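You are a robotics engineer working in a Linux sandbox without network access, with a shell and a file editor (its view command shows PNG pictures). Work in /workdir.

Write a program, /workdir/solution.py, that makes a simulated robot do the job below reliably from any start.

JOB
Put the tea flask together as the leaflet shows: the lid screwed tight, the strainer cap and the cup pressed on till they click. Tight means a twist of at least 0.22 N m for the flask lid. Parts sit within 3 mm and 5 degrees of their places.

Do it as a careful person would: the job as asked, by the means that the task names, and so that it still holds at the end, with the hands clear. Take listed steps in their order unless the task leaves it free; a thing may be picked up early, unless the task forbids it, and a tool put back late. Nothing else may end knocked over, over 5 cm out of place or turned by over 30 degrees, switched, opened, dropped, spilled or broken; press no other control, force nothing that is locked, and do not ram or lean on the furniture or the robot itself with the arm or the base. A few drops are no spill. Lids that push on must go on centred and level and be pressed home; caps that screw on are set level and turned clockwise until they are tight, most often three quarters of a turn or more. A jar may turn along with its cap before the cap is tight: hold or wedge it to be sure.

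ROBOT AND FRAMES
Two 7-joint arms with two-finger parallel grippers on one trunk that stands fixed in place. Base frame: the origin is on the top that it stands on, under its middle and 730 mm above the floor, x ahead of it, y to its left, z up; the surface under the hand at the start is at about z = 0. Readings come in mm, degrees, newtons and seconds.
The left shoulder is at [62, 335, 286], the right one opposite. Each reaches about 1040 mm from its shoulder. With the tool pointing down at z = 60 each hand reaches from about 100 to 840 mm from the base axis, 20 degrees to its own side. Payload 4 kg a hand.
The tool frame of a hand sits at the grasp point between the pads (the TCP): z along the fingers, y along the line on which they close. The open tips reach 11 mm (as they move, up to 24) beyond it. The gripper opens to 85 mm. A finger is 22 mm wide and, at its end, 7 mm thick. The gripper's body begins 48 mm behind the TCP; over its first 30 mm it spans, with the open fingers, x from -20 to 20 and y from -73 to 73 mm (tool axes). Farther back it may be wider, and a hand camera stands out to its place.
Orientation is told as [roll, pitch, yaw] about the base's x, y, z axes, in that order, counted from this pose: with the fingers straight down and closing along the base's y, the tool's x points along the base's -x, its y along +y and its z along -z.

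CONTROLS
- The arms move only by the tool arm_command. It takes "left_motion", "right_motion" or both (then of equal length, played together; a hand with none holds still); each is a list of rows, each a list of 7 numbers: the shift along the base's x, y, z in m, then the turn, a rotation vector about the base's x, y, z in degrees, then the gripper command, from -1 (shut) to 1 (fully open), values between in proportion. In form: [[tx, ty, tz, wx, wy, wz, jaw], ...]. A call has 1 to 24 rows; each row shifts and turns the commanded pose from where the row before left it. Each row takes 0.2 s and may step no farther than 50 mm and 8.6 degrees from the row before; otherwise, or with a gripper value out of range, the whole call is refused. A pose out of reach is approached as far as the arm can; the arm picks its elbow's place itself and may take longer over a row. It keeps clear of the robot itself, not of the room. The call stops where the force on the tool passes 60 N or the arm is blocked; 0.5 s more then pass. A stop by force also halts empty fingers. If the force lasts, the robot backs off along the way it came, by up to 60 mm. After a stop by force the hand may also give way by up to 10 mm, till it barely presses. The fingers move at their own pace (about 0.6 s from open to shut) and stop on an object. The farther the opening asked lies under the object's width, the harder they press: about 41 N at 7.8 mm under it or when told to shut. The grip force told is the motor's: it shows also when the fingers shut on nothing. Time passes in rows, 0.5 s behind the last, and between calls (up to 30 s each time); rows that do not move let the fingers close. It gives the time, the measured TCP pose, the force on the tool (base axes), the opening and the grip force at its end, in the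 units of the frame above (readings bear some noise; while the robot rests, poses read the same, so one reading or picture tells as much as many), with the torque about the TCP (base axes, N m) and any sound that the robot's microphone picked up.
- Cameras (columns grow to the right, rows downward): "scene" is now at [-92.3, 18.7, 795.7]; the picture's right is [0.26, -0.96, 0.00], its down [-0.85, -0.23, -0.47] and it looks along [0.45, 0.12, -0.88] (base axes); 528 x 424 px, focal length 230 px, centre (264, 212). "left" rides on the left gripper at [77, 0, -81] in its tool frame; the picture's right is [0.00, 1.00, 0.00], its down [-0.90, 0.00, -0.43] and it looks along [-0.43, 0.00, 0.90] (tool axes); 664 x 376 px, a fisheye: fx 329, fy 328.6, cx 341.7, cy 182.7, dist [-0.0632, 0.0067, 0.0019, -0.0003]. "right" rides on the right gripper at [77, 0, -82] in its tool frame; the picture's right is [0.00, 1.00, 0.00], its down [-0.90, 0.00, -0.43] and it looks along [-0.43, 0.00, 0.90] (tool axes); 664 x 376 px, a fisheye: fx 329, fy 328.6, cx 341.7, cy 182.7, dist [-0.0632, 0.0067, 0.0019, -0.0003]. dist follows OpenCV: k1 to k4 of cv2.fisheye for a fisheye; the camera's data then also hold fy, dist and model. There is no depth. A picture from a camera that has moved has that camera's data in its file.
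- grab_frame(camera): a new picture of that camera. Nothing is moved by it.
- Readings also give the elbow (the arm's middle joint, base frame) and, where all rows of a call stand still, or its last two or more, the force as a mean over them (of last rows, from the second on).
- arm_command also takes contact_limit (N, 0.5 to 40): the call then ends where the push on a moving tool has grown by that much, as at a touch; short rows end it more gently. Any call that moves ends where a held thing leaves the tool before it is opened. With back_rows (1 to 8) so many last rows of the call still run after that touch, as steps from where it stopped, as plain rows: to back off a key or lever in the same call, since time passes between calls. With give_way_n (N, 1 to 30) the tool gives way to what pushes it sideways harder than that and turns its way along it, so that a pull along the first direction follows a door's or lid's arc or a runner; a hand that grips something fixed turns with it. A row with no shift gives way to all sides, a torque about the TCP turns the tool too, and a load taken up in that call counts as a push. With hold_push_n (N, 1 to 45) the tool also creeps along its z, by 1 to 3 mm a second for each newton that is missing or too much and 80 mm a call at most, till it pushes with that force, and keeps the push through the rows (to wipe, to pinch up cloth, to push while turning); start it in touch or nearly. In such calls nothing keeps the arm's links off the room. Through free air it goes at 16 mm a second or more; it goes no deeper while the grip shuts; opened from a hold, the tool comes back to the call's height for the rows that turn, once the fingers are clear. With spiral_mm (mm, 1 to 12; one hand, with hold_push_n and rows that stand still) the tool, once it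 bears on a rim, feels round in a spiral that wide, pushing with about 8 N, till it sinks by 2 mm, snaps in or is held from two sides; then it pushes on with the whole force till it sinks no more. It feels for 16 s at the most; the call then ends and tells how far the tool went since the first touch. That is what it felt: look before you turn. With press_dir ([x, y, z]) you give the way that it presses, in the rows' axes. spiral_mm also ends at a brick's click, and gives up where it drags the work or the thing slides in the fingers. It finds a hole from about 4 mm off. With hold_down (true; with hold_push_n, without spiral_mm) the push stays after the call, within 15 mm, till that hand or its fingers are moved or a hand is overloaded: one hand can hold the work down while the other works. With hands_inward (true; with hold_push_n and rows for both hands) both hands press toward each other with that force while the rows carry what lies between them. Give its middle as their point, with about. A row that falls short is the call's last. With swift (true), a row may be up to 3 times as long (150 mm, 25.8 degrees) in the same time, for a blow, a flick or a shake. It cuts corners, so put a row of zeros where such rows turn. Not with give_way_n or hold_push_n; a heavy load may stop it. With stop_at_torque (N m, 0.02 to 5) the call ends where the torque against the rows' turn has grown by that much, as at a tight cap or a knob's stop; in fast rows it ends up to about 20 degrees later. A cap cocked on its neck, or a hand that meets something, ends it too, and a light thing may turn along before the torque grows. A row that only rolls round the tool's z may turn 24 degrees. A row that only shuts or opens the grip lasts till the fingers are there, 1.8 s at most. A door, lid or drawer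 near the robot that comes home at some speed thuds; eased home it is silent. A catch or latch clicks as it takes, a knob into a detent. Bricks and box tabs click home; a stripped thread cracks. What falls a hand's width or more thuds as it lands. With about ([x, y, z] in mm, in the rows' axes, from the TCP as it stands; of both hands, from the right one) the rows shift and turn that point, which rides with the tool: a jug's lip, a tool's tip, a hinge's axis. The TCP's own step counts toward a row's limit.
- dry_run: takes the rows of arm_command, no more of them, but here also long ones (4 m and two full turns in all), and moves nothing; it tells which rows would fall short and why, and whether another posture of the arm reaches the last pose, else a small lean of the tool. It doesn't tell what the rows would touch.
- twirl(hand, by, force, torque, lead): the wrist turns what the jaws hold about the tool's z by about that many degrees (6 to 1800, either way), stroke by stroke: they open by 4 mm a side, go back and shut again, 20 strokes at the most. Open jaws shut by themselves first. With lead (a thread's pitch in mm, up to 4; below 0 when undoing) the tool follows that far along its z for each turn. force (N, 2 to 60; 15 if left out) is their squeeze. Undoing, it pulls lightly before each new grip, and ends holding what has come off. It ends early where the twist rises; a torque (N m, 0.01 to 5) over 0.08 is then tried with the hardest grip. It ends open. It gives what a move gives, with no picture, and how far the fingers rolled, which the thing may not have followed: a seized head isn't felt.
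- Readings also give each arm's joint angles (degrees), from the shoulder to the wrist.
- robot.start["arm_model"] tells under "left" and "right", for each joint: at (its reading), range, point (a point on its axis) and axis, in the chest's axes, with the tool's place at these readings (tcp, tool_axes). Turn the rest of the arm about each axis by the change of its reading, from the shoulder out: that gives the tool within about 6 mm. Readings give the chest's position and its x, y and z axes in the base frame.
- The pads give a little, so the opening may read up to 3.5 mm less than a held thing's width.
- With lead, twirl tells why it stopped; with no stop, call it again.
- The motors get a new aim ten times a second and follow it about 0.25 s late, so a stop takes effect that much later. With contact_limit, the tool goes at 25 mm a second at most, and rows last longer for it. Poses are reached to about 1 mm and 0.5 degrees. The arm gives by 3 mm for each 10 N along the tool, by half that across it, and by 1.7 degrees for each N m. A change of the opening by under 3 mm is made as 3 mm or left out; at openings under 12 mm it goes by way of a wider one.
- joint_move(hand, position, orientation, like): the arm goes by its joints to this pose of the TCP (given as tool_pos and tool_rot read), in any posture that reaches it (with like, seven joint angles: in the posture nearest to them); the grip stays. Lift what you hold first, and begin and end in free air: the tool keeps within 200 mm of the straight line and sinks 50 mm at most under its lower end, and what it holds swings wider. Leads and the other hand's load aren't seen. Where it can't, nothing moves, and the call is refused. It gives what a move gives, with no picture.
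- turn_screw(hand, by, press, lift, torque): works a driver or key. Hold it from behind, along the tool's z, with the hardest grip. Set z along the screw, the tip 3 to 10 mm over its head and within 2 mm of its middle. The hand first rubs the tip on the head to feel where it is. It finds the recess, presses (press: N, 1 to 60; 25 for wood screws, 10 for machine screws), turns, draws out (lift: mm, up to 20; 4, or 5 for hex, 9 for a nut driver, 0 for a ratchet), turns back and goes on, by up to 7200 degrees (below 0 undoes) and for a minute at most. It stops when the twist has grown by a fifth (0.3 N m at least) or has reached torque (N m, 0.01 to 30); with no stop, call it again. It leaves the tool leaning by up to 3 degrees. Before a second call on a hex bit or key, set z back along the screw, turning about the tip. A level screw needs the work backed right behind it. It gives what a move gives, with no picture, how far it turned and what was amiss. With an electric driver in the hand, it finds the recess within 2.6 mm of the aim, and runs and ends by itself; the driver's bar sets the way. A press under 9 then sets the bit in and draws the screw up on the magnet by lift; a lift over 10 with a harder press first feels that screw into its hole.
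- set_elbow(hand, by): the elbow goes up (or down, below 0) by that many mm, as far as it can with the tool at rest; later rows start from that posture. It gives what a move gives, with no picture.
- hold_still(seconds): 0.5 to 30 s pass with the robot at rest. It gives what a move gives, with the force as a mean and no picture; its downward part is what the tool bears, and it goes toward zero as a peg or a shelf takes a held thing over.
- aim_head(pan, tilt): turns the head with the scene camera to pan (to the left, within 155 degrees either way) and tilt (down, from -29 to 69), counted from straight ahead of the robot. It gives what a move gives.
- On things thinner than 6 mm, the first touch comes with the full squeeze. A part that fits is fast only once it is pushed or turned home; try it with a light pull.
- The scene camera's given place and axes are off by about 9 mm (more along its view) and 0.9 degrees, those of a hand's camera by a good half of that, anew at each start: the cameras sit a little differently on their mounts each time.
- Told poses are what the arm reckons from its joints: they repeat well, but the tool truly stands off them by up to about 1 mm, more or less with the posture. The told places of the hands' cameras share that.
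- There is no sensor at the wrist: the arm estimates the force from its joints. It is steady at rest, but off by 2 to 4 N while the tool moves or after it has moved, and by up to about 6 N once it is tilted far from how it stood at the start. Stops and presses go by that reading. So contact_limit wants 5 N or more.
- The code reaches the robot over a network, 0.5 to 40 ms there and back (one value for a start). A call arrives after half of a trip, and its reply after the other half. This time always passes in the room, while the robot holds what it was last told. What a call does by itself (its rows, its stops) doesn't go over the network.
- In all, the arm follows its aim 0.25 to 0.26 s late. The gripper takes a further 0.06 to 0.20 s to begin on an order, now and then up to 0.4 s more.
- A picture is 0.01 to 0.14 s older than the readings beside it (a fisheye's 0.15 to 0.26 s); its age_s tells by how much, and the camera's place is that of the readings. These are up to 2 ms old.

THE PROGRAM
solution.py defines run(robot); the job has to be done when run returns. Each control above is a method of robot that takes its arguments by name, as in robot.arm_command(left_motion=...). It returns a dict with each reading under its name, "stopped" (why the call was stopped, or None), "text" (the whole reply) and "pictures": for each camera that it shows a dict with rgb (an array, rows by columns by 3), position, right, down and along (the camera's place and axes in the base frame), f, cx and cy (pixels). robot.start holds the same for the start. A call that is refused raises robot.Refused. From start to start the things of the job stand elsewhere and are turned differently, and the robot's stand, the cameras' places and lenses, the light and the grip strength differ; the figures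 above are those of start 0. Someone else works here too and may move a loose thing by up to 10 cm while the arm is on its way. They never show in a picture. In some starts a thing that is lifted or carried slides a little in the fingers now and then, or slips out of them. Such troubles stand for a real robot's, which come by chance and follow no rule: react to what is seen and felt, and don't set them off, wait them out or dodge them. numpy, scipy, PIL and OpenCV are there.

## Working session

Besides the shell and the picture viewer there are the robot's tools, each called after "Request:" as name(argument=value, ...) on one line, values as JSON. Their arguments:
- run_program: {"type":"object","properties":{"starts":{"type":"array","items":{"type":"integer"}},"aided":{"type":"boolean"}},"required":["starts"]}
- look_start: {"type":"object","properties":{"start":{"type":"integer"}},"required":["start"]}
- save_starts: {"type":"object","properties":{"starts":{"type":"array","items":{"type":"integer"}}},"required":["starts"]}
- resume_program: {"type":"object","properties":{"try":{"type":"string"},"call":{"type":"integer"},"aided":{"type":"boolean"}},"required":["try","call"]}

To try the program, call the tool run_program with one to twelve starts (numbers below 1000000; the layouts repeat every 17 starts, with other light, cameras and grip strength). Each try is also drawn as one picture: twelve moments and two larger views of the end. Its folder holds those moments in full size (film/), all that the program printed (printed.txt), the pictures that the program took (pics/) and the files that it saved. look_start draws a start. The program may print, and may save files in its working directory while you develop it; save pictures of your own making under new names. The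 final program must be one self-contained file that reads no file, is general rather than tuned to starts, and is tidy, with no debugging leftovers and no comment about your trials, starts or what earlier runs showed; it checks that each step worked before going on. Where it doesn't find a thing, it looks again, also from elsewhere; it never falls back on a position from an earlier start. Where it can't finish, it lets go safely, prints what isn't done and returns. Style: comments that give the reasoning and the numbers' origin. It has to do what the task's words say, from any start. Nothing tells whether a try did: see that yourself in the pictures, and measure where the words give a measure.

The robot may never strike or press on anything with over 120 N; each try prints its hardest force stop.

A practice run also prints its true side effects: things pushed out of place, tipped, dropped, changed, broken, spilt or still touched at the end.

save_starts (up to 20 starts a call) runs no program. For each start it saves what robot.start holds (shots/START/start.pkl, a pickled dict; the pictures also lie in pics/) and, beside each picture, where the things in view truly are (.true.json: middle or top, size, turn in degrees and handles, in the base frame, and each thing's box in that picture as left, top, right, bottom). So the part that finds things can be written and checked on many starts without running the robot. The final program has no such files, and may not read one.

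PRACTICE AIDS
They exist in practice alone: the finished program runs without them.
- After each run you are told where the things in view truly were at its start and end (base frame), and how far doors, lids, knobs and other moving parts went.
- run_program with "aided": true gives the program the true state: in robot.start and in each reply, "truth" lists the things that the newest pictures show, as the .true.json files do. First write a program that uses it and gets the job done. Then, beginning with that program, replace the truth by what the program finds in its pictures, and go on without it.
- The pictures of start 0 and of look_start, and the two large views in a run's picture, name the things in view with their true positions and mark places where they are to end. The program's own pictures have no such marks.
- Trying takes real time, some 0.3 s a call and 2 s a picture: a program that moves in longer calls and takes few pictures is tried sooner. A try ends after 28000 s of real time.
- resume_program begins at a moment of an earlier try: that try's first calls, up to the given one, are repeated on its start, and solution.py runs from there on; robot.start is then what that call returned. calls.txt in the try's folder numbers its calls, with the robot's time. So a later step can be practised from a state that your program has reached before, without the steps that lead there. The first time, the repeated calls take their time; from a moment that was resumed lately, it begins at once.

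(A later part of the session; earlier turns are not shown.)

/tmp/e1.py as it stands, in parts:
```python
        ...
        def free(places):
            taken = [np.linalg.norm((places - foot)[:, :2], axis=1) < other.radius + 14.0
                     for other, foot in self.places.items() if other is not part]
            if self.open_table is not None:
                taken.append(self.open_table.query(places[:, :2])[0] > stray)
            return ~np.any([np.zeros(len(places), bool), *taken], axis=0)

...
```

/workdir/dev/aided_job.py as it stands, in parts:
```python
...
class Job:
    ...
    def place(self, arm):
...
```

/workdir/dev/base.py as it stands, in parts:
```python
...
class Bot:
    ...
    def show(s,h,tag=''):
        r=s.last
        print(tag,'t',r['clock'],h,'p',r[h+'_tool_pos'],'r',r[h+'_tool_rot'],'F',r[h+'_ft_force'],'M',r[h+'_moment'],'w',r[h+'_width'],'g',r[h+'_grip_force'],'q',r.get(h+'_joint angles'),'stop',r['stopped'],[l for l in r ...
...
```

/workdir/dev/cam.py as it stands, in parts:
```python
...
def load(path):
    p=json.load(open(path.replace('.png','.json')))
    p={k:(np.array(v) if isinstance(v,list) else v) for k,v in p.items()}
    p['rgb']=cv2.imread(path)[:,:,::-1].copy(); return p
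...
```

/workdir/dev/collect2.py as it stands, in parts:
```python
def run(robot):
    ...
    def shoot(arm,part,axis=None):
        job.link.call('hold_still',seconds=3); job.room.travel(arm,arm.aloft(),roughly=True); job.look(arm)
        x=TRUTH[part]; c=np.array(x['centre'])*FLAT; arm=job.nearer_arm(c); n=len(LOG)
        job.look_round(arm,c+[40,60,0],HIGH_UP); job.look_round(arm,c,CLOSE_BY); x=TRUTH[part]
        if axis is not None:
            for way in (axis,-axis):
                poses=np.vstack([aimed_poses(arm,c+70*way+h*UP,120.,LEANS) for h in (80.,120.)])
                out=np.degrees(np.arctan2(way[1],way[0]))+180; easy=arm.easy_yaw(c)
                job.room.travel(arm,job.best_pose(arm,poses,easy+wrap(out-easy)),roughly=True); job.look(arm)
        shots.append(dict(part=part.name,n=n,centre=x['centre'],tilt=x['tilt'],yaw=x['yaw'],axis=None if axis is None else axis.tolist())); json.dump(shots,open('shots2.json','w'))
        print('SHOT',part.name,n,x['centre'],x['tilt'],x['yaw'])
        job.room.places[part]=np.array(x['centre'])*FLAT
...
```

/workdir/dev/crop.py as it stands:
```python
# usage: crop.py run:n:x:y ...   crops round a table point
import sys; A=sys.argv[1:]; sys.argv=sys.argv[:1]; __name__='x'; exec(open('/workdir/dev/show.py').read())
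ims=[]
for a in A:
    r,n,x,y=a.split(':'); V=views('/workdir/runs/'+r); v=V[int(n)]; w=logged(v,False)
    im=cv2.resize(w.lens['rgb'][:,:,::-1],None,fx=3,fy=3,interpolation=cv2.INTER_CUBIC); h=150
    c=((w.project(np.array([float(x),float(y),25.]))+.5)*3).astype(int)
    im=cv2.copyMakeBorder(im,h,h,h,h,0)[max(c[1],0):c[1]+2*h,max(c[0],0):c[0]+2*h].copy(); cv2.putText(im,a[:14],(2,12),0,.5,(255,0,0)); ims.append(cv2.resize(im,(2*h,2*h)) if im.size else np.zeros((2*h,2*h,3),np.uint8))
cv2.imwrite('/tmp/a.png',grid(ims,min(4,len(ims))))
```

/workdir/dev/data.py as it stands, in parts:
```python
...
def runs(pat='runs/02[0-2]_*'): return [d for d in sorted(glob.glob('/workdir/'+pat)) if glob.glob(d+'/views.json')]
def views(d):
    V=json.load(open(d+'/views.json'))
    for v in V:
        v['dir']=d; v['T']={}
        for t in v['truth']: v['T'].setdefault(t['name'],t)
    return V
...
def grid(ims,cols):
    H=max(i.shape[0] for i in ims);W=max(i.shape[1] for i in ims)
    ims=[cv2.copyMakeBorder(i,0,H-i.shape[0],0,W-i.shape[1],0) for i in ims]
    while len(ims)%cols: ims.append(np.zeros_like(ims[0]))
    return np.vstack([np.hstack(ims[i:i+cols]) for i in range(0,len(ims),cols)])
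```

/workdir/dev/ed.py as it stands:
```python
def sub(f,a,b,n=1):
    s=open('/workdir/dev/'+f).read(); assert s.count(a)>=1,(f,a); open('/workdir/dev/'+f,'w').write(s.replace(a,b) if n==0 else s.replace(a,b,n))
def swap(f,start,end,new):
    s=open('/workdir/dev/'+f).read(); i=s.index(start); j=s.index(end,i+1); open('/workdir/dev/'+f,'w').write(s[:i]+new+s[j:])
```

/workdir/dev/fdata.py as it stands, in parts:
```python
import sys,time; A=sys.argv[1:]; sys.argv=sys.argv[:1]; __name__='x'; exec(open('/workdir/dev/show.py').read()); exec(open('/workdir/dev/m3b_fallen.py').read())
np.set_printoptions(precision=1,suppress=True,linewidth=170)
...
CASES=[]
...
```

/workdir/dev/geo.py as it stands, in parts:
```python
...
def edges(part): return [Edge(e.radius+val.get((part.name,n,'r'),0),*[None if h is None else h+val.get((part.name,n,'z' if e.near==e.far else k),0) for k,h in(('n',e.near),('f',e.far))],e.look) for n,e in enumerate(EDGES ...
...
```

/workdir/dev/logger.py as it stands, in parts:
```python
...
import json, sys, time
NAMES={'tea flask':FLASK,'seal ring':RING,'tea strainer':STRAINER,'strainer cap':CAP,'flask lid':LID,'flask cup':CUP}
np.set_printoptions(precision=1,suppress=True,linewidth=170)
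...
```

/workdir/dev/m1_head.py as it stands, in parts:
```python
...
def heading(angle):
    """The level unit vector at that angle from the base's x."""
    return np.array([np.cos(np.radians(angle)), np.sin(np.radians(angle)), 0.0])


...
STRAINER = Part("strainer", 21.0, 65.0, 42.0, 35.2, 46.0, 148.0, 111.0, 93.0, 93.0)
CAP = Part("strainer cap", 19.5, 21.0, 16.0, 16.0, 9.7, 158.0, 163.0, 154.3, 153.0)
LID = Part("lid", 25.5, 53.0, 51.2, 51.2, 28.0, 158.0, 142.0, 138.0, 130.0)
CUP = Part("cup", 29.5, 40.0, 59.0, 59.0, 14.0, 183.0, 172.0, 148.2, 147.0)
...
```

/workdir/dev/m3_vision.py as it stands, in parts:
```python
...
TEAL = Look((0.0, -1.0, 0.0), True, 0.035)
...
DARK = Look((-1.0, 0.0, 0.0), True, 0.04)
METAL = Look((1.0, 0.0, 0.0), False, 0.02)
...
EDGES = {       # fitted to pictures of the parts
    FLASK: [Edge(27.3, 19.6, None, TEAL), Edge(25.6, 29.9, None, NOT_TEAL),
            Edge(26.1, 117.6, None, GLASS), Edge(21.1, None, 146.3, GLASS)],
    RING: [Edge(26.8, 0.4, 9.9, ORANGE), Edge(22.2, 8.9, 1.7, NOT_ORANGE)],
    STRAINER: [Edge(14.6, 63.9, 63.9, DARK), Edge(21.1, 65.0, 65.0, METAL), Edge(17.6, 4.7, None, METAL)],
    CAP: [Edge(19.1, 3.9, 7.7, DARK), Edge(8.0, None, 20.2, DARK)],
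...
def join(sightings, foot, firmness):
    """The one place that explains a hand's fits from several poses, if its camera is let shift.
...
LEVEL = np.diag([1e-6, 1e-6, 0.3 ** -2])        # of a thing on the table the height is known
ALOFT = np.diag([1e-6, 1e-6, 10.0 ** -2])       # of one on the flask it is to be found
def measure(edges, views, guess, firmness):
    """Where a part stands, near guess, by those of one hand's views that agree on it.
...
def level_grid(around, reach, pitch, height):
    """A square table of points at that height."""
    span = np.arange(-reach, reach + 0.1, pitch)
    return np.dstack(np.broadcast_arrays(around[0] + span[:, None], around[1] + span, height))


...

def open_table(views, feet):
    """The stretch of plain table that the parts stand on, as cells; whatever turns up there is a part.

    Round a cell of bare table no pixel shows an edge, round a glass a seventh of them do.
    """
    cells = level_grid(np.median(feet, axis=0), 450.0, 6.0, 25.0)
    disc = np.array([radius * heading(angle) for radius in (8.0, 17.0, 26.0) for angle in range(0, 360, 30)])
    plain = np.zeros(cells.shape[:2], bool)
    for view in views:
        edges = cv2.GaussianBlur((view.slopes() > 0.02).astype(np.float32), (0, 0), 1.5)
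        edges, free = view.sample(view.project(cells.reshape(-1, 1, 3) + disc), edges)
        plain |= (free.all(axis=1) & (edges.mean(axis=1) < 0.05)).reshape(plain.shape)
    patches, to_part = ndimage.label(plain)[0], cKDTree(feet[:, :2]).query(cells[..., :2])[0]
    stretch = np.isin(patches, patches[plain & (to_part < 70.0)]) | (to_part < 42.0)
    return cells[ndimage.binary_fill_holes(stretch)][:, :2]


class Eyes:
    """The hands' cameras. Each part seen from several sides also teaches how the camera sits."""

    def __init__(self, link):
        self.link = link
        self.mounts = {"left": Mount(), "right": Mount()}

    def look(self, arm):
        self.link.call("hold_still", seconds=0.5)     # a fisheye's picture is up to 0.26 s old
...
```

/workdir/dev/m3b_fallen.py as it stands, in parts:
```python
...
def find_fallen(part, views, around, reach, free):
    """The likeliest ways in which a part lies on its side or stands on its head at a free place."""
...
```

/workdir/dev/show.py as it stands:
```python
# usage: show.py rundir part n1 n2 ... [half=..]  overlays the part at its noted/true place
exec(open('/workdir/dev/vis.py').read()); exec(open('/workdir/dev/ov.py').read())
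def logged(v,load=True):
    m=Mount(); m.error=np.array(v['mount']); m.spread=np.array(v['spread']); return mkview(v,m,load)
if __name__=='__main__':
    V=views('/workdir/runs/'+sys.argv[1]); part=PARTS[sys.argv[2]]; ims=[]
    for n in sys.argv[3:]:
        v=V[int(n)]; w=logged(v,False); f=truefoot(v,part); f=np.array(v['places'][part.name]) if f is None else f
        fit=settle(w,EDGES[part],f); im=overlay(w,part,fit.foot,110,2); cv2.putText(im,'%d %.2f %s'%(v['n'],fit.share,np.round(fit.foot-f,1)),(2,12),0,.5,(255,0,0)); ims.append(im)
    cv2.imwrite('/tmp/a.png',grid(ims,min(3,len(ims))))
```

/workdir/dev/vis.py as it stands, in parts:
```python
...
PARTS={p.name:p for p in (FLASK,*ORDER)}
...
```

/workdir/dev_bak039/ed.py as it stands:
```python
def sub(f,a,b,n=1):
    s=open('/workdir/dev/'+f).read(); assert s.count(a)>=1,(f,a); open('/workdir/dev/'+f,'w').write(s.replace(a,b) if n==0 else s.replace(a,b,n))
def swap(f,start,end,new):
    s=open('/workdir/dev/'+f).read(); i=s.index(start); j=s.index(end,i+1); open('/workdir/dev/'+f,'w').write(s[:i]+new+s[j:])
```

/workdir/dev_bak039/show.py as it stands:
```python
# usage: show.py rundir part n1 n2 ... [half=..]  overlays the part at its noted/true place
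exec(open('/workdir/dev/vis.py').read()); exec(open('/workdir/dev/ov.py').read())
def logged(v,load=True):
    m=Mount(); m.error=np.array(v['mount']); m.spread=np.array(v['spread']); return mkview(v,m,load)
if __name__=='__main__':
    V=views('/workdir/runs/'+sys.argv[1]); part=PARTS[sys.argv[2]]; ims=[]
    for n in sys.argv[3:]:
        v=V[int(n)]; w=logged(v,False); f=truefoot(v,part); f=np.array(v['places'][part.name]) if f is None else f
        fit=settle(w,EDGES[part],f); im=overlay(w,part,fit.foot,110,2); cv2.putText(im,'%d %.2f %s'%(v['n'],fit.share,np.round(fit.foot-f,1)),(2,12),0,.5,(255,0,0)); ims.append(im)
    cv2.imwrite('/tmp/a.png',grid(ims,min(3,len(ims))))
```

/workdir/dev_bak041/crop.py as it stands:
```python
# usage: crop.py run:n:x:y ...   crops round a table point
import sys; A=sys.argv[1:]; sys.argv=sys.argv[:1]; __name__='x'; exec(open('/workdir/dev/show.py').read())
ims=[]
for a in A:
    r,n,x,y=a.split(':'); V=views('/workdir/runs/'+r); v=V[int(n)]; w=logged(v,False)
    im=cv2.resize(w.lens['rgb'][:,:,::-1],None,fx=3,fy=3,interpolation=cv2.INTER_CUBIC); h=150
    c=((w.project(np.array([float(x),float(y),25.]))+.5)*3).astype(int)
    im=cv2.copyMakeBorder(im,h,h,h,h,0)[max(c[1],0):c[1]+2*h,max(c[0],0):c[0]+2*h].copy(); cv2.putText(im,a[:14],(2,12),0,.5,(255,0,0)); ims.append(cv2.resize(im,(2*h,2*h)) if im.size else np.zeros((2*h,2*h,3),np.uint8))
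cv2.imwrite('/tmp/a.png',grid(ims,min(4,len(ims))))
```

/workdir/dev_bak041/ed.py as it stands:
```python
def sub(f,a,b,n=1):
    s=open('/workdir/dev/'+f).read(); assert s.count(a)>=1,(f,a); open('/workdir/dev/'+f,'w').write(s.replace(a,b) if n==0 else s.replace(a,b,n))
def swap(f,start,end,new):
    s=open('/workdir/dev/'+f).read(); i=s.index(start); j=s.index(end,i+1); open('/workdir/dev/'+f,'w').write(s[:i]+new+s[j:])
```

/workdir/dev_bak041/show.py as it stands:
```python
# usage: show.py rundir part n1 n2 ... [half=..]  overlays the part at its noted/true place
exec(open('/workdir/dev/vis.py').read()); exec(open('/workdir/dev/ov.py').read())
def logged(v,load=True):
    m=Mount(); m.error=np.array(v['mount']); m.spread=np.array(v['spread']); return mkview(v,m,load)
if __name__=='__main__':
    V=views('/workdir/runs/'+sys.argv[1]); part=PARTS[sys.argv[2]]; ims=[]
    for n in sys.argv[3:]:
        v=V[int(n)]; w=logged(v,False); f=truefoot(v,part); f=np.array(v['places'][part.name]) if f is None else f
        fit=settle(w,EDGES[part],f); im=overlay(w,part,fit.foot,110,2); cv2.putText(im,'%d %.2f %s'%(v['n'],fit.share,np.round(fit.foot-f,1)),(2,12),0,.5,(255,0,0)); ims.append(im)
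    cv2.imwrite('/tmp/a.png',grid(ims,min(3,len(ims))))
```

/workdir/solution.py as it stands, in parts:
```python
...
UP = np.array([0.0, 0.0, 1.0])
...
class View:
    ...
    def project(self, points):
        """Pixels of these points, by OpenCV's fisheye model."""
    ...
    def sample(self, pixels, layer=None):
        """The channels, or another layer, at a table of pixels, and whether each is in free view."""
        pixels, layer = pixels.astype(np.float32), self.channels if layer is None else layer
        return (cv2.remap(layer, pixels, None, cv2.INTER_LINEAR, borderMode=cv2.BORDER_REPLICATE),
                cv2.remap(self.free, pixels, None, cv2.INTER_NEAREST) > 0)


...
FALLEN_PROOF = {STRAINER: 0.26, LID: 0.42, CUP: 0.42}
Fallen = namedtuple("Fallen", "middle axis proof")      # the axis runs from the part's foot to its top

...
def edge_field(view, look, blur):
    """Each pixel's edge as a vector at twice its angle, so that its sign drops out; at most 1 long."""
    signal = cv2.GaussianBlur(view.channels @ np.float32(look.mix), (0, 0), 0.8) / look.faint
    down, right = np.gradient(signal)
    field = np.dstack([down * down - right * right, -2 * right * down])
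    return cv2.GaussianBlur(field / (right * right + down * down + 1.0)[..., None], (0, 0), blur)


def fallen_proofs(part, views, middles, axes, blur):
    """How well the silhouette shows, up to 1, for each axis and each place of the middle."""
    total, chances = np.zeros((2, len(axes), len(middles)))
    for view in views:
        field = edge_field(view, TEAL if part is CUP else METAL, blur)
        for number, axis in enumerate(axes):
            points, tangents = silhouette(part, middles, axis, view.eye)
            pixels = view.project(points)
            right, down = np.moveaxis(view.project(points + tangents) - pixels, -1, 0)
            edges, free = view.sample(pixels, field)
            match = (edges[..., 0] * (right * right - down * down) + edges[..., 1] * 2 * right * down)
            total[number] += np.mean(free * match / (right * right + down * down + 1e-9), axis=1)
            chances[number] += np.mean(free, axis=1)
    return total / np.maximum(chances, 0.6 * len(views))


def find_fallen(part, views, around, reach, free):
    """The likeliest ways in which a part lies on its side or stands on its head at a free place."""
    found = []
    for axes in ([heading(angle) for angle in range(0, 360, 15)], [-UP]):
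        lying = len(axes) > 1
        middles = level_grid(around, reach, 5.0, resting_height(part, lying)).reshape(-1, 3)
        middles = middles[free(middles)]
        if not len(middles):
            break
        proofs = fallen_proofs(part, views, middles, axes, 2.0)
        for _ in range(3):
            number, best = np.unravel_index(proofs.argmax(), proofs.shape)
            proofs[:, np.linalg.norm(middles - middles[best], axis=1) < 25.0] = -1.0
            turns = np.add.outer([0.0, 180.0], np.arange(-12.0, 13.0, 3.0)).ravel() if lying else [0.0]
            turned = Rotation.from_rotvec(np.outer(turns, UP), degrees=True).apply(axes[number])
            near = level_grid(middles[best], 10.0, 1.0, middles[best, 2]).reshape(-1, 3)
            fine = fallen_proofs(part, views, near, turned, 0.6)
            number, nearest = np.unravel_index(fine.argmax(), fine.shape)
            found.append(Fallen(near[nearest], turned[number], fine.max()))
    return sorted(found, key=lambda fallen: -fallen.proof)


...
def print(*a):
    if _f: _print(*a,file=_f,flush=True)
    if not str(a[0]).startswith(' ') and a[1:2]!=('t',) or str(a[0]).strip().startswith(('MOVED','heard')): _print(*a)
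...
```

```bash
cd /workdir; cp final_v1.py solution.py; python3 dev/crop.py 044_start2:24:549:-199 044_start2:25:549:-199 044_start2:26:549:-199 044_start2:21:549:-199 044_start13:24:236:87 044_start13:25:236:87 044_start13:26:236:87 044_start13:21:236:87 044_start4:24:449:-119 044_start16:24:148:687 044_start16:25:148:687 044_start16:26:148:687; cp /tmp/a.png /tmp/caps.png
cat > dev/ends.py <<'EOF'
import sys,time; A=sys.argv[1:]; sys.argv=sys.argv[:1]; __name__='x'; exec(open('/workdir/dev/show.py').read()); exec(open('/workdir/dev/m3b_fallen.py').read())
np.set_printoptions(precision=2,suppress=True,linewidth=170)
import glob,json,pickle,os
def ang(a): return round(np.degrees(np.arctan2(a[1],a[0])))
def cases():
    out=[]
    for f in sorted(glob.glob('/workdir/runs/044*/shots2.json')):
        V=views(os.path.dirname(f))
        for r in json.load(open(f)):
            if r['axis'] is None: continue
            part=PARTS[r['part']]; W=[logged(v,False) for v in V[r['n']:r['n']+8]]
            F=find_fallen(part,W[3:6],np.array(r['centre']),30.,lambda m:np.ones(len(m),bool))[0]
            a=F.axis if F.axis@r['axis']>0 else -F.axis
            out.append((f.split('/')[3],part,W,F._replace(axis=a),r))
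    return out
def shade(part,view,fallen,way):
    aside=np.cross(way,UP)
    disc=[way*part.height/2+part.radius*(across*aside+up*UP) for across in np.linspace(-0.6,0.6,9) for up in (0.0,0.2,0.4,0.6)]
    table=[way*(part.height/2+45.0)+across*aside for across in np.linspace(-40,40,36)]
    light=view.sample(view.project(fallen.middle+np.array([disc,table])))[0][...,0]
    return np.subtract(*np.median(light,axis=1))
if not A:
  ims=[]
  for run,part,W,F,r in cases():
    s=lambda vs,way:shade(part,max(vs,key=lambda v:(v.eye-F.middle)@way),F,way)
    print(run,part.name,'proof %.2f'%F.proof,(F.middle-r['centre'])[:2],'close top/open %.2f %.2f'%(s(W[3:6],F.axis),s(W[3:6],-F.axis)),'high %.2f %.2f'%(s(W[:3],F.axis),s(W[:3],-F.axis)),'ends %.2f %.2f'%(s(W[6:],F.axis),s(W[6:],-F.axis)))
    for w in W[6:]:
        c=w.project(F.middle).astype(int); im=cv2.copyMakeBorder(w.lens['rgb'][:,:,::-1],70,70,70,70,0)[c[1]:c[1]+140,c[0]:c[0]+140]; ims.append(cv2.resize(im,(200,200)))
  cv2.imwrite('/tmp/b.png',grid(ims,6))
EOF
python3 dev/ends.py
```

```text
044_start13 lid proof 0.67 [-1.  0.] close top/open -0.52 -0.60 high -0.53 -0.16 ends -0.51 -1.35
044_start13 cup proof 0.75 [0. 0.] close top/open -0.71 -0.85 high -0.64 -0.91 ends -0.90 -1.69
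044_start16 cup proof 0.75 [2. 0.] close top/open -0.63 -1.49 high -0.39 -1.63 ends -0.70 -1.82
044_start2 lid proof 0.70 [ 0. -2.] close top/open -0.28 -1.53 high -0.35 -0.97 ends -0.30 -1.68
044_start2 cup proof 0.81 [ 0. -2.] close top/open -0.60 -1.74 high -0.48 -1.76 ends -0.74 -1.90
044_start4 lid proof 0.68 [-1. -1.] close top/open -0.41 -0.37 high -0.38 -0.18 ends -0.43 -1.52
044_start4 cup proof 0.74 [-2. -1.] close top/open -0.57 -1.66 high -0.38 -1.58 ends -0.87 -1.78
044_start66 lid proof 0.69 [-2. -2.] close top/open -0.38 -0.23 high -0.43 -0.33 ends -0.43 -1.63
044_start66 cup proof 0.80 [1. 0.] close top/open -0.63 -1.60 high -0.43 -1.75 ends -0.73 -1.77
```

View /tmp/caps.png

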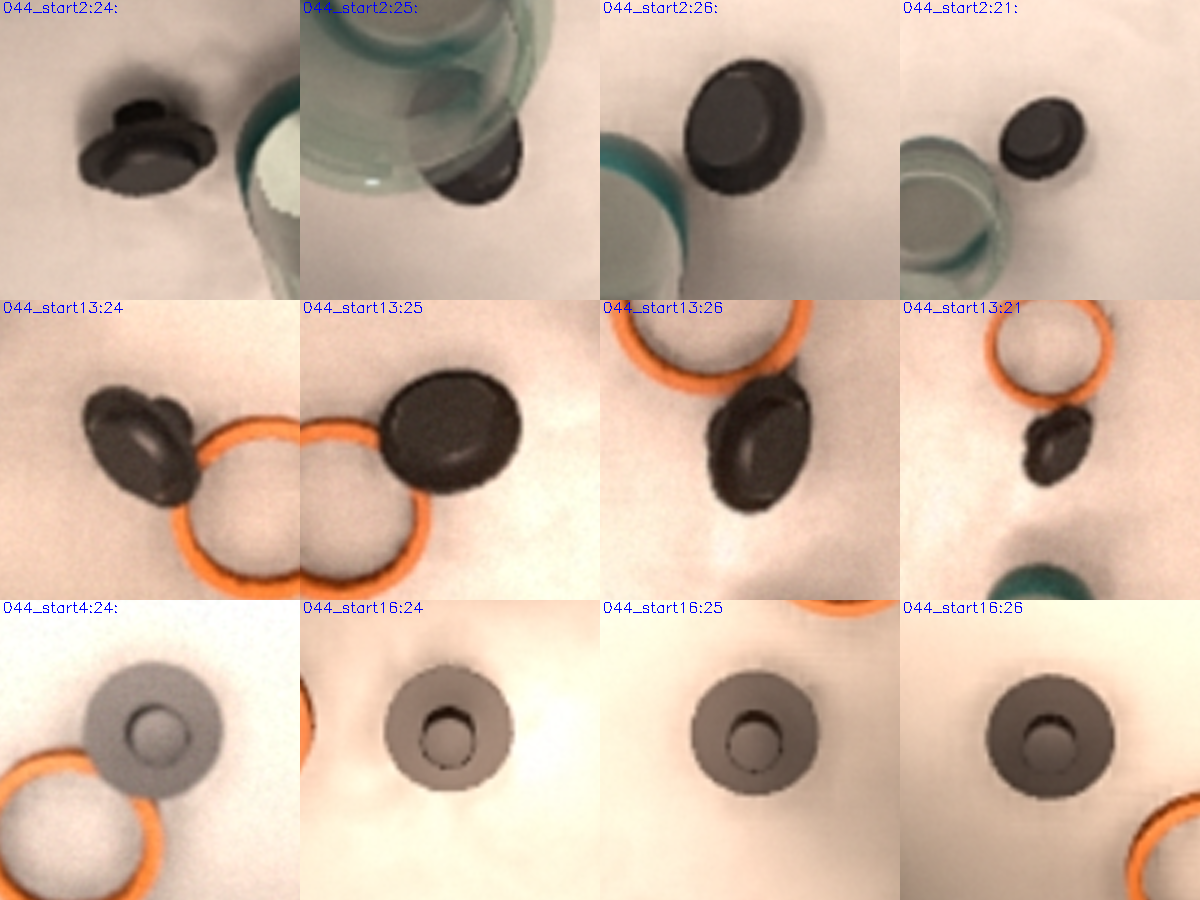

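View /tmp/b.png

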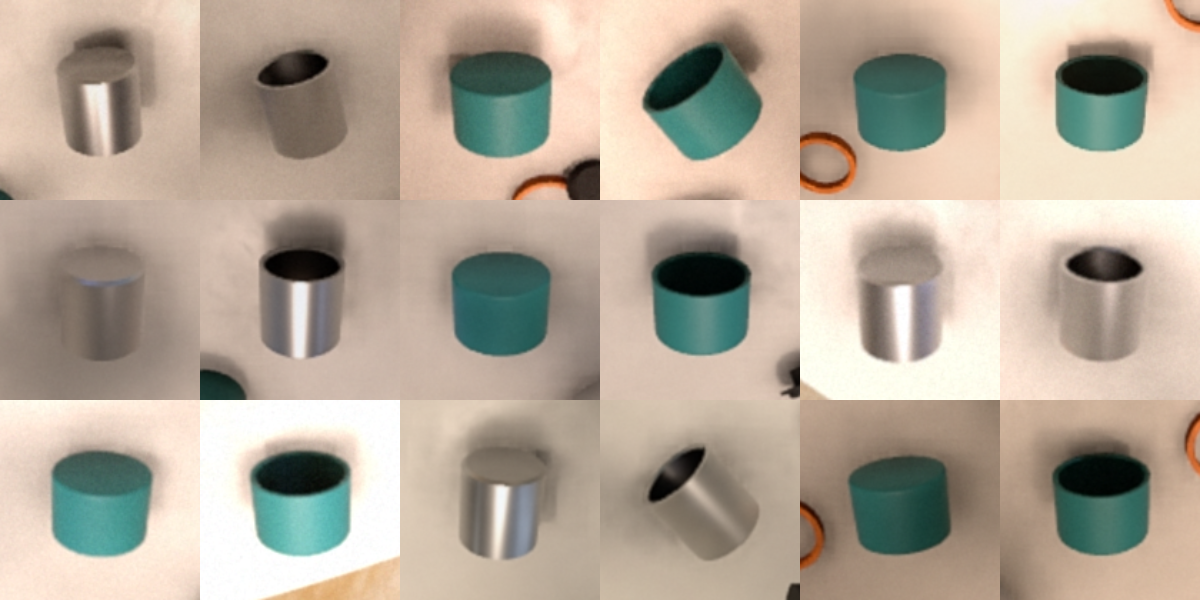

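```bash
cd /workdir; cat > dev/capz.py <<'EOF'
import sys,time; A=sys.argv[1:]; sys.argv=sys.argv[:1]; __name__='x'; exec(open('/workdir/dev/show.py').read())
np.set_printoptions(precision=1,suppress=True,linewidth=170)
import glob,json,os
def report(W,guess):
    s=measure(EDGES[CAP],W,guess,LEVEL)
    if len(s.fits)<2: return 'p%.2f/%d'%(s.proof,len(s.fits))
    a=measure(EDGES[CAP],W,guess,ALOFT)
    return 'p%.2f/%d z%.1f|%.1f'%(s.proof,len(s.fits),join(s.fits,s.foot,ALOFT)[0][2],a.foot[2])
def up(d):
    V=views(d); out=[]
    for i in range(len(V)-2):
        v=V[i:i+3]
        if all(x['tag'][:2]==['look_round','inspect'] and x['part']=='strainer cap' for x in v) and (i==0 or V[i-1]['tag'][:2]!=['look_round','inspect'] or V[i-1]['part']!='strainer cap'):
            out.append(report([logged(x,False) for x in v],np.array(v[0]['places']['strainer cap'])))
    return d.split('/')[-1]+' '+' '.join(out)
if __name__=='x' and not A:
    from multiprocessing import Pool
    print(' ; '.join(map(up,runs('runs/0[24][08]_*')+runs('runs/04[24]_*'))))
    for r,n,c in (('044_start2',21,(549,-199)),('044_start13',21,(236,87)),('044_start4',21,(449,-119)),('044_start16',21,(148,687))):
        V=views('/workdir/runs/'+r); print(r,*(report([logged(x,False) for x in V[k:k+3]],np.array([*c,0.])) for k in (n,n+3)))
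EOF
python3 dev/capz.py; cat > dev/ot.py <<'EOF'
import sys,time; A=sys.argv[1:]; sys.argv=sys.argv[:1]; __name__='x'; exec(open('/workdir/dev/show.py').read())
src=open('/workdir/dev/m3_vision.py').read(); src=src[src.index('def open_table'):src.index('class Eyes')]; old=open_table; exec(src.replace('450.0','750.0'))
ims=[]
for r in A:
    V=views('/workdir/runs/'+r); k=max(v['n'] for v in V[:25] if 'survey' in v['tag']); first=np.array(list(V[k+1]['places'].values()))
    for v in V[:k+1]: v['mount']=[x for x in V[k+1:] if x['side']==v['side']][0]['mount'] if any(x['side']==v['side'] for x in V[k+1:]) else v['mount']
    W=[logged(v,False) for v in V[:k+1]]; im=np.zeros((260,400,3),np.uint8); px=lambda p:(int(200-p[1]/6),int(200-p[0]/6))
    for cells,col in ((open_table(W[2:],first),(0,90,200)),(open_table(W[-3:],first),(200,120,0)),(old(W[-3:],first),(255,255,255))):
        for c in cells: cv2.circle(im,px(c),0,col,-1)
    for p in first: cv2.circle(im,px(p),4,(0,0,255),-1)
    for p in ((60,330),(60,-330),(0,0)): cv2.circle(im,px(p),8,(0,255,0),1)
    cv2.circle(im,px((258,681)),3,(0,255,255),-1); cv2.putText(im,r,(2,12),0,.45,(0,255,255)); ims.append(im)
cv2.imwrite('/tmp/a.png',grid(ims,3))
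EOF
python3 dev/ot.py 044_start66 044_start13 044_start2 044_start4 044_start16 040_start55
```

```text
Traceback (most recent call last):
  File "/workdir/dev/capz.py", line 18, in <module>
    print(' ; '.join(map(up,runs('runs/0[24][08]_*')+runs('runs/04[24]_*'))))
          ~~~~~~~~~~^^^^^^^^^^^^^^^^^^^^^^^^^^^^^^^^^^^^^^^^^^^^^^^^^^^^^^^^
  File "/workdir/dev/capz.py", line 14, in up
    out.append(report([logged(x,False) for x in v],np.array(v[0]['places']['strainer cap'])))
                       ~~~~~~^^^^^^^^^
  File "<string>", line 4, in logged
KeyError: 'mount'
Traceback (most recent call last):
  File "/workdir/dev/ot.py", line 8, in <module>
    for cells,col in ((open_table(W[2:],first),(0,90,200)),(open_table(W[-3:],first),(200,120,0)),(old(W[-3:],first),(255,255,255))):
                       ~~~~~~~~~~^^^^^^^^^^^^^
  File "<string>", line 11, in open_table
  File "<string>", line 442, in sample
cv2.error: OpenCV(4.12.0) /io/opencv/modules/imgproc/src/imgwarp.cpp:1713: error: (-215:Assertion failed) dst.cols < SHRT_MAX && dst.rows < SHRT_MAX && src.cols < SHRT_MAX && src.rows < SHRT_MAX in function 'remap'
```

View /tmp/a.png

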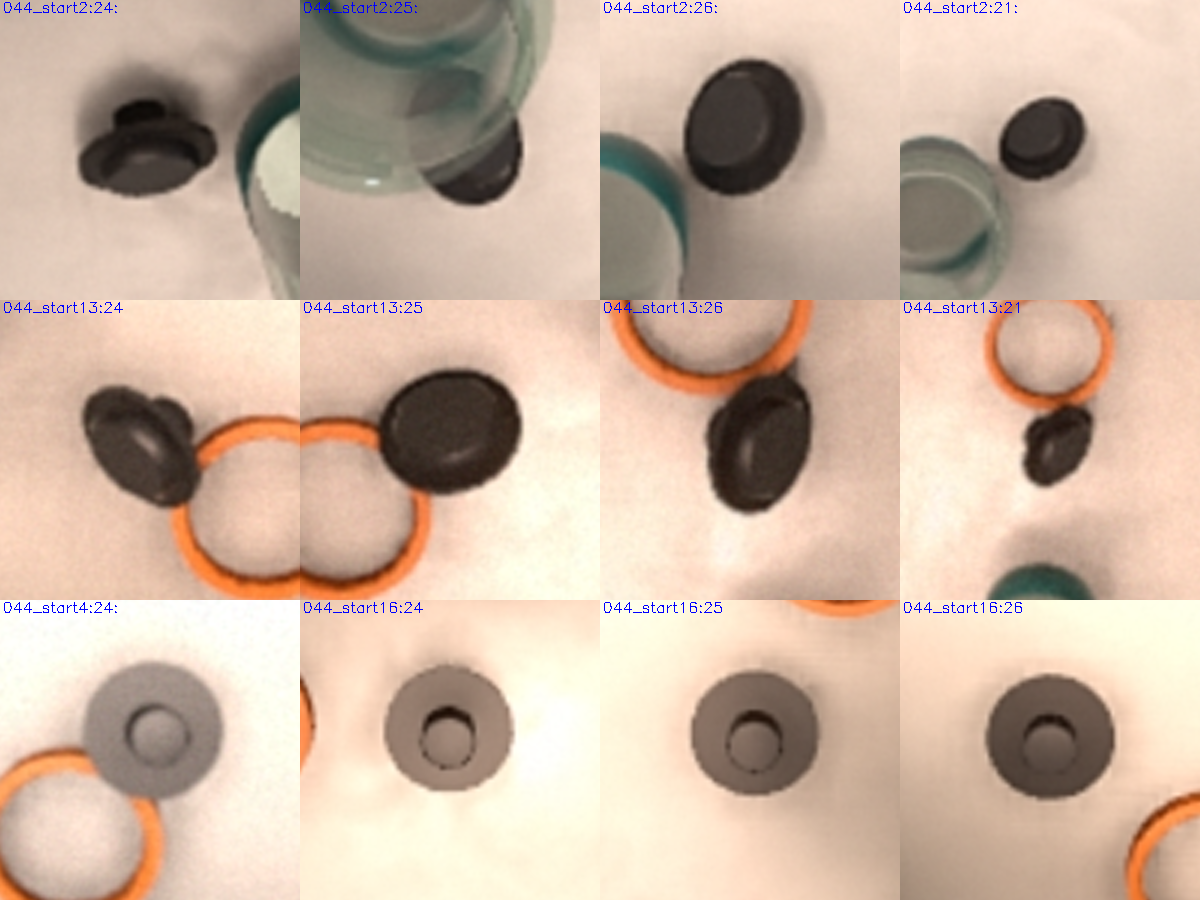

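```bash
cd /workdir; python3 - <<'EOF'
import sys; sys.path.insert(0,'dev')
from ed import sub
sub('capz.py',"runs('runs/0[24][08]_*')","runs('runs/028_*')+runs('runs/040_*')")
sub('m3_vision.py',"""        edges, free = view.sample(view.project(cells.reshape(-1, 1, 3) + disc), edges)
        plain |= (free.all(axis=1) & (edges.mean(axis=1) < 0.05)).reshape(plain.shape)
""","""        edges, free = zip(*(view.sample(view.project(cells + offset), edges) for offset in disc))
        plain |= np.all(free, axis=0) & (np.mean(edges, axis=0) < 0.05)
""")
EOF
python3 dev/capz.py;  python3 dev/ot.py 044_start66 044_start13 044_start2 044_start4 044_start16 040_start55
```

```text
028_start35 p0.80/3 z0.0|0.0 ; 028_start36 p0.83/3 z0.1|0.1 ; 028_start37  ; 028_start39 p0.77/3 z0.5|0.5 ; 028_start42 p0.75/3 z0.3|0.3 ; 028_start44 p0.80/3 z-0.2|-0.2 ; 028_start46 p0.79/3 z0.4|0.4 ; 028_start47 p0.81/3 z-0.0|-0.0 ; 040_start51 p0.82/3 z0.0|0.0 ; 040_start52 p0.77/3 z-0.2|-0.2 ; 040_start53 p0.83/3 z0.2|0.2 ; 040_start54 p0.79/3 z0.2|0.2 ; 040_start55 p0.82/3 z0.2|0.2 ; 040_start56 p0.84/3 z0.6|0.6 ; 040_start57 p0.78/3 z-0.2|-0.2 p0.00/0 ; 040_start58 p0.81/3 z-0.3|-0.3 ; 042_start64 p0.81/3 z-0.1|-0.1 ; 042_start66 p0.81/3 z0.3|0.3 ; 042_start67 p0.84/3 z0.2|0.2 ; 044_start13 p0.80/3 z-0.2|-0.2 ; 044_start16 p0.81/3 z1.0|1.0 ; 044_start2 p0.80/3 z0.1|0.1 ; 044_start4 p0.76/3 z0.4|0.4 ; 044_start66 p0.82/3 z0.8|0.8
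044_start2 p0.31/2 z-1.5|-1.5 p0.23/2 z2.5|4.7
044_start13 p0.29/2 z0.4|0.4 p0.22/2 z-6.4|-6.4
044_start4 p0.71/3 z-1.2|-1.2 p0.67/3 z1.3|1.3
044_start16 p0.81/3 z-1.7|-1.7 p0.82/3 z0.4|0.4
```

View /tmp/a.png

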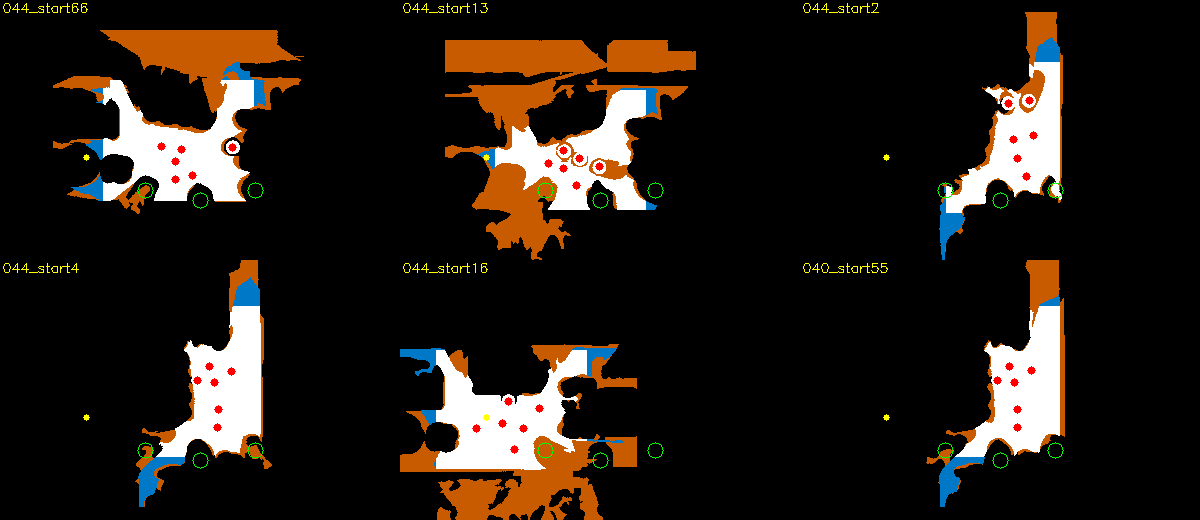

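```bash
cd /workdir/dev; cat > m3b_fallen.py <<'EOF'


# ------------------------------------------------------------------------------------------
# Seeing a part that has fallen over
# ------------------------------------------------------------------------------------------
# All parts but the ring can come to lie on their side or to stand on their head.
#   shape: its cylinders (radius, from, to) along the axis, from its middle (the cap's: its disc)
#   tilt:  its axis from the vertical as it lies: the strainer on flange and bottom, the cap on
#          rim and knob
#   depth: how far the fingertips may reach past the middle and clear the table at any lean
#   proof: the least that it gives from close by; shadows and neighbours reach two thirds of that
Toppling = namedtuple("Toppling", "shape tilt depth look proof")
TOPPLING = {
    STRAINER: Toppling([(17.6, -32.5, 22.5), (21.0, 22.5, 32.5)], 86.5, 11.0, METAL, 0.26),
    CAP: Toppling([(13.5, -5.8, -1.9), (19.3, -1.9, 1.9), (8.0, 1.9, 15.2)], 132.0, 6.0, DARK, 0.5),
    LID: Toppling([(25.5, -26.5, 26.5)], 90.0, 11.0, METAL, 0.42),
    CUP: Toppling([(29.0, -20.0, 20.0)], 90.0, 11.0, TEAL, 0.42),
}
Fallen = namedtuple("Fallen", "middle axis proof")      # the axis runs from the part's foot to its top


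def tilted(tilt, towards):
    """The unit vector that leans so far from the vertical towards that heading."""
    cos, sin, _ = heading(tilt)
    return cos * UP + sin * heading(towards)


def on_head(axis):
    return axis[2] < -0.9


def resting_height(part, tilt):
    """The height of a part's middle when it touches the table at that tilt."""
    cos, sin, _ = heading(abs(tilt))
    return max(radius * sin - end * cos for radius, *ends in TOPPLING[part].shape for end in ends)


def silhouette(part, middles, axis, eye):
    """For each of these places of a part's middle: points round its cylinders as the eye sees
    them, the tangents there, and which of the points no other cylinder covers."""
    ahead, distance = (eye - middles) @ axis, np.linalg.norm(eye - middles, axis=1)
    towards = eye - middles - ahead[:, None] * axis
    towards /= np.linalg.norm(towards, axis=1, keepdims=True)
    aside, shape, found, owners = np.cross(axis, towards), TOPPLING[part].shape, [], []
    for number, (radius, low, high) in enumerate(shape):
        count = round((high - low) / 11.0) + 1
        for along, side in product(np.linspace(low, high, 2 * count + 1)[1::2], (-1, 1)):
            found.append((along * axis + side * radius * aside, 0 * aside + axis))
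        for along, outward in ((low, -1), (high, 1)):
            # An end turned to the eye shows its far arc against the table, else its near one.
            bulge = np.where(outward * (ahead[:, None] - along) > 0, -towards, towards)
            for cos, sin, _ in map(heading, np.linspace(-64.0, 64.0, 5)):
                out = cos * bulge + sin * aside
                found.append((along * axis + radius * out, cos * aside - sin * bulge))
        owners += [number] * (len(found) - len(owners))
    offsets, tangents = np.transpose(found, (1, 2, 0, 3))
    # Seen from afar, a cylinder covers a band with a half ellipse at each end.
    cos = (ahead / distance)[:, None]
    sin = np.sqrt(1.0 - cos * cos)
    across = np.einsum("mpk,mk->mp", offsets, aside)
    upward = np.einsum("mpk,mk->mp", offsets, sin * axis - cos * towards)
    shown = np.ones(across.shape, bool)
    for number, (radius, low, high) in enumerate(shape):
        extent = (high - low) / 2 * sin + np.abs(cos) * np.sqrt(np.maximum(radius ** 2 - across ** 2, 0.0))
        covered = (np.abs(across) < radius) & (np.abs(upward - (high + low) / 2 * sin) < extent)
        shown &= ~covered | np.equal(owners, number)
    return middles[:, None] + offsets, tangents, shown


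def edge_field(view, look, blur):
    """Each pixel's edge as a vector at twice its angle, so that its sign drops out; at most 1 long."""
    signal = cv2.GaussianBlur(view.channels @ np.float32(look.mix), (0, 0), 0.8) / look.faint
    down, right = np.gradient(signal)
    field = np.dstack([down * down - right * right, -2 * right * down])
    return cv2.GaussianBlur(field / (right * right + down * down + 1.0)[..., None], (0, 0), blur)


def fallen_proofs(part, views, middles, axes, blur):
    """How well the silhouette shows, up to 1, for each axis and each place of the middle."""
    total, chances = np.zeros((2, len(axes), len(middles)))
    for view in views:
        field = edge_field(view, TOPPLING[part].look, blur)
        for number, axis in enumerate(axes):
            points, tangents, shown = silhouette(part, middles, axis, view.eye)
            pixels = view.project(points)
            right, down = np.moveaxis(view.project(points + tangents) - pixels, -1, 0)
            edges, free = view.sample(pixels, field)
            match = (edges[..., 0] * (right * right - down * down) + edges[..., 1] * 2 * right * down)
            total[number] += np.average(free * match / (right * right + down * down + 1e-9), 1, shown)
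            chances[number] += np.average(free, 1, shown)
    return total / np.maximum(chances, 0.6 * len(views))


def find_fallen(part, views, around, reach, free):
    """The likeliest ways in which a part lies on its side or stands on its head at a free place."""
    found, round_about = [], np.add.outer([0.0, 180.0], np.arange(-12.0, 13.0, 3.0)).ravel()
    for tilt, headings, turns in ((TOPPLING[part].tilt, range(0, 360, 15), round_about), (180.0, [0], [0])):
        middles = level_grid(around, reach, 5.0, resting_height(part, tilt)).reshape(-1, 3)
        middles = middles[free(middles)]
        if not len(middles):
            break
        proofs = fallen_proofs(part, views, middles, [tilted(tilt, towards) for towards in headings], 2.0)
        for _ in range(3):
            number, best = np.unravel_index(proofs.argmax(), proofs.shape)
            proofs[:, np.linalg.norm(middles - middles[best], axis=1) < 25.0] = -1.0
            axes = [tilted(tilt, headings[number] + turn) for turn in turns]
            near = level_grid(middles[best], 10.0, 1.0, middles[best, 2]).reshape(-1, 3)
            fine = fallen_proofs(part, views, near, axes, 0.6)
            number, nearest = np.unravel_index(fine.argmax(), fine.shape)
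            found.append(Fallen(near[nearest], axes[number], fine.max()))
    return sorted(found, key=lambda fallen: -fallen.proof)


def end_shade(part, view, middle, way):
    """How light that end of a lying lid or cup is against the table; the open one is darker by about 1."""
    aside = np.cross(way, UP)
    disc = [way * part.height / 2 + part.radius * (across * aside + up * UP)
            for across in np.linspace(-0.6, 0.6, 9) for up in (0.0, 0.2, 0.4, 0.6)]
    table = [way * (part.height / 2 + 45.0) + across * aside for across in np.linspace(-40, 40, 36)]
    light = view.sample(view.project(middle + np.array([disc, table])))[0][..., 0]
    return np.subtract(*np.median(light, axis=1))
EOF
cat > ftest2.py <<'EOF'
exec(open('/workdir/dev/fdata.py').read())
from multiprocessing import Pool
old={}; exec(''.join(open('/workdir/dev_bak041/'+f).read() for f in ('m1_head.py','m2_arm.py','m3_vision.py','m3b_fallen.py')),old)
CASES+=[('044_start2',CAP,21,6,np.array([549.,-199,13]),heading(0)),('044_start13',CAP,21,6,np.array([236.,87,13]),heading(0)),('044_start16',CAP,21,6,np.array([148.,687,11]),UP),('044_start4',CAP,21,6,np.array([449.,-119,11]),UP),('042_start66',LID,66,6,np.array([433.,173,27]),-UP)]
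def ang(a): return 'inv' if a[2]<-.9 else round(np.degrees(np.arctan2(a[1],a[0])))
def one(case):
    run,part,n,k,c,a=case
    if run=='030_start37': return ''
    if run=='028_start35': c=np.array([432.,-38,26])
    V=views('/workdir/runs/'+run); out=[]
    P=np.array([p for k_,p in V[n]['places'].items() if k_!=part.name])
    free=lambda m:np.linalg.norm(m[:,None,:2]-P[:,:2],axis=-1).min(1)>38
    for j in range(0,k,3):
        W=[logged(v,False) for v in V[n+j:n+j+3]]
        for f in ((find_fallen,) if part is CAP else (old['find_fallen'],find_fallen)):
            F=f(part,W,c,100.,free)
            ok=lambda f:np.linalg.norm((f.middle-c)[:2])<12 and (f.axis[2]<-.9)==(a[2]<-.9)
            good=[f for f in F if ok(f)][:1]; bad=[f for f in F if not ok(f)][:1]
            out.append(' '.join(['%.2f %s %s'%(f.proof,(f.middle-c)[:2].round().astype(int),ang(f.axis)) for f in good]+['(%.2f%s)'%(f.proof,'i' if f.axis[2]<-.9 else '') for f in bad]))
    return f'{run} {part.name} {ang(a)} '+' | '.join(out)
import os
for i,case in enumerate(CASES):
    if A and i%int(A[1])!=int(A[0]): continue
    print(one(case),flush=True)
EOF
nproc; for i in 0 1 2 3; do python3 ftest2.py $i 4 > /tmp/ft$i.txt 2>&1 & done; wait; cat /tmp/ft[0-3].txt | sort -k2,2
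```

```text
2

031_start13 cup 0 0.93 [0 1] 126 (0.47i) | 0.75 [0 1] -54 (0.44i) | 0.91 [0 0] -54 (0.39i) | 0.81 [0 0] -54 (0.30i)
031_start37 cup 0 0.88 [0 1] 135 (0.39i) | 0.80 [0 1] 135 (0.32i) | 0.94 [0 2] -45 (0.37i) | 0.83 [0 2] 135 (0.31i)
032_start37 cup -68 0.91 [-1  2] -69 (0.56i) | 0.82 [-1  2] 111 (0.47i) | 0.91 [-1  2] -66 (0.38i) | 0.80 [-1  2] 111 (0.34i)
032_start37 cup inv 0.83 [0 1] inv (0.51) | 0.70 [0 1] inv (0.43) | 0.87 [0 1] inv (0.49) | 0.74 [0 1] inv (0.41)
032_start5 cup -52 0.93 [-2  1] -51 (0.47) | 0.83 [-2  1] -51 (0.37i) | 0.95 [-2  1] -51 (0.37) | 0.83 [-2  1] -51 (0.30i)
032_start5 cup inv 0.72 [0 1] inv (0.54) | 0.65 [0 2] inv (0.48) | 0.89 [0 1] inv (0.51) | 0.77 [-1  1] inv (0.42)
028_start35 lid 0 0.64 [ 0 -1] -27 (0.37) | 0.65 [ 0 -1] -27 (0.37)
030_start13 lid -174 0.67 [0 0] 6 (0.36) | 0.67 [0 0] 6 (0.37) | 0.60 [0 0] -174 (0.27i) | 0.61 [0 0] -174 (0.27i)
030_start13 lid inv 0.60 [-3  0] inv (0.29) | 0.60 [-3  0] inv (0.29) | 0.64 [-5  0] inv (0.34) | 0.65 [-5  0] inv (0.34)
031_start5 lid 0 0.64 [0 2] -120 (0.33) | 0.66 [0 2] -120 (0.33) | 0.66 [-1  1] -117 (0.34) | 0.69 [-1  1] -117 (0.35)
032_start5 lid 43 0.65 [-2 -1] 42 (0.47) | 0.66 [-2 -1] 42 (0.48) | 0.68 [-2  0] -138 (0.32) | 0.70 [-2  0] -138 (0.33)
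032_start5 lid inv 0.71 [-1  2] inv (0.37) | 0.71 [-1  2] inv (0.37) | 0.70 [-1  2] inv (0.30) | 0.71 [-1  2] inv (0.32)
042_start66 lid inv 0.49 [1 0] inv (0.37i) | 0.49 [1 0] inv (0.37i) | 0.66 [ 1 -1] inv (0.33) | 0.66 [ 1 -1] inv (0.32)
027_start3 strainer inv 0.49 [-1 -1] inv (0.48i) | 0.51 [-1 -1] inv (0.48i)
027_start5 strainer 0 0.34 [0 1] -123 (0.43i) | 0.42 [0 0] -126 (0.37i)
029_start13 strainer -54 0.38 [7 6] -54 (0.21i) | 0.49 [ 0 -1] -54 (0.23i) | 0.44 [1 0] -54 (0.20i) | 0.56 [1 0] -54 (0.22)
029_start13 strainer inv 0.41 [ 1 -3] inv (0.38i) | 0.46 [ 1 -3] inv (0.37i) | 0.57 [-2 -3] inv (0.34i) | 0.49 [-2 -3] inv (0.30)
030_start13 strainer -76 0.40 [ 0 -1] -78 (0.25i) | 0.51 [ 0 -2] -75 (0.22i) | 0.47 [0 0] -75 (0.25i) | 0.60 [ 0 -1] -75 (0.25i)
030_start13 strainer inv 0.39 [3 3] inv (0.15i) | 0.34 [4 0] inv (0.18) | 0.54 [ 1 -1] inv (0.16i) | 0.46 [0 0] inv (0.19)
030_start5 strainer -176 0.39 [-1  0] -171 (0.25i) | 0.51 [-2  1] -171 (0.26i) | 0.44 [-1  1] -174 (0.23i) | 0.54 [-1  0] -174 (0.22i)
031_start10 strainer 0 0.40 [10  2] 117 (0.22i) | 0.47 [0 0] 114 (0.32) | 0.44 [ 1 -1] 114 (0.25i) | 0.55 [1 0] 114 (0.25i)
032_start13 strainer -56 0.37 [8 6] -63 (0.20i) | 0.54 [0 0] -57 (0.22i) | 0.42 [0 0] -57 (0.20i) | 0.54 [1 0] -57 (0.21)
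032_start13 strainer inv 0.42 [-2  2] inv (0.17) | 0.42 [-2  2] inv (0.18) | 0.51 [0 2] inv (0.17i) | 0.43 [0 2] inv (0.18)
032_start5 strainer -9 0.37 [-1  0] -9 (0.22i) | 0.48 [0 0] -9 (0.24) | 0.40 [-1  1] -9 (0.14i) | 0.50 [0 0] -9 (0.15i)
044_start13 strainer cap 0 0.88 [ 2 -3] 138 (0.48i) | 0.85 [ 2 -3] 138 (0.44i)
044_start16 strainer cap 0 0.63 [1 3] -87 (0.77i) | 0.48 [-3  0] 9 (0.57i)
044_start2 strainer cap 0 0.71 [ 3 -4] 144 (0.45i) | 0.75 [ 2 -4] 141 (0.44i)
044_start4 strainer cap 0 0.65 [0 1] -129 (0.70i) | 0.44 [-1 -4] 84 (0.52i)
```

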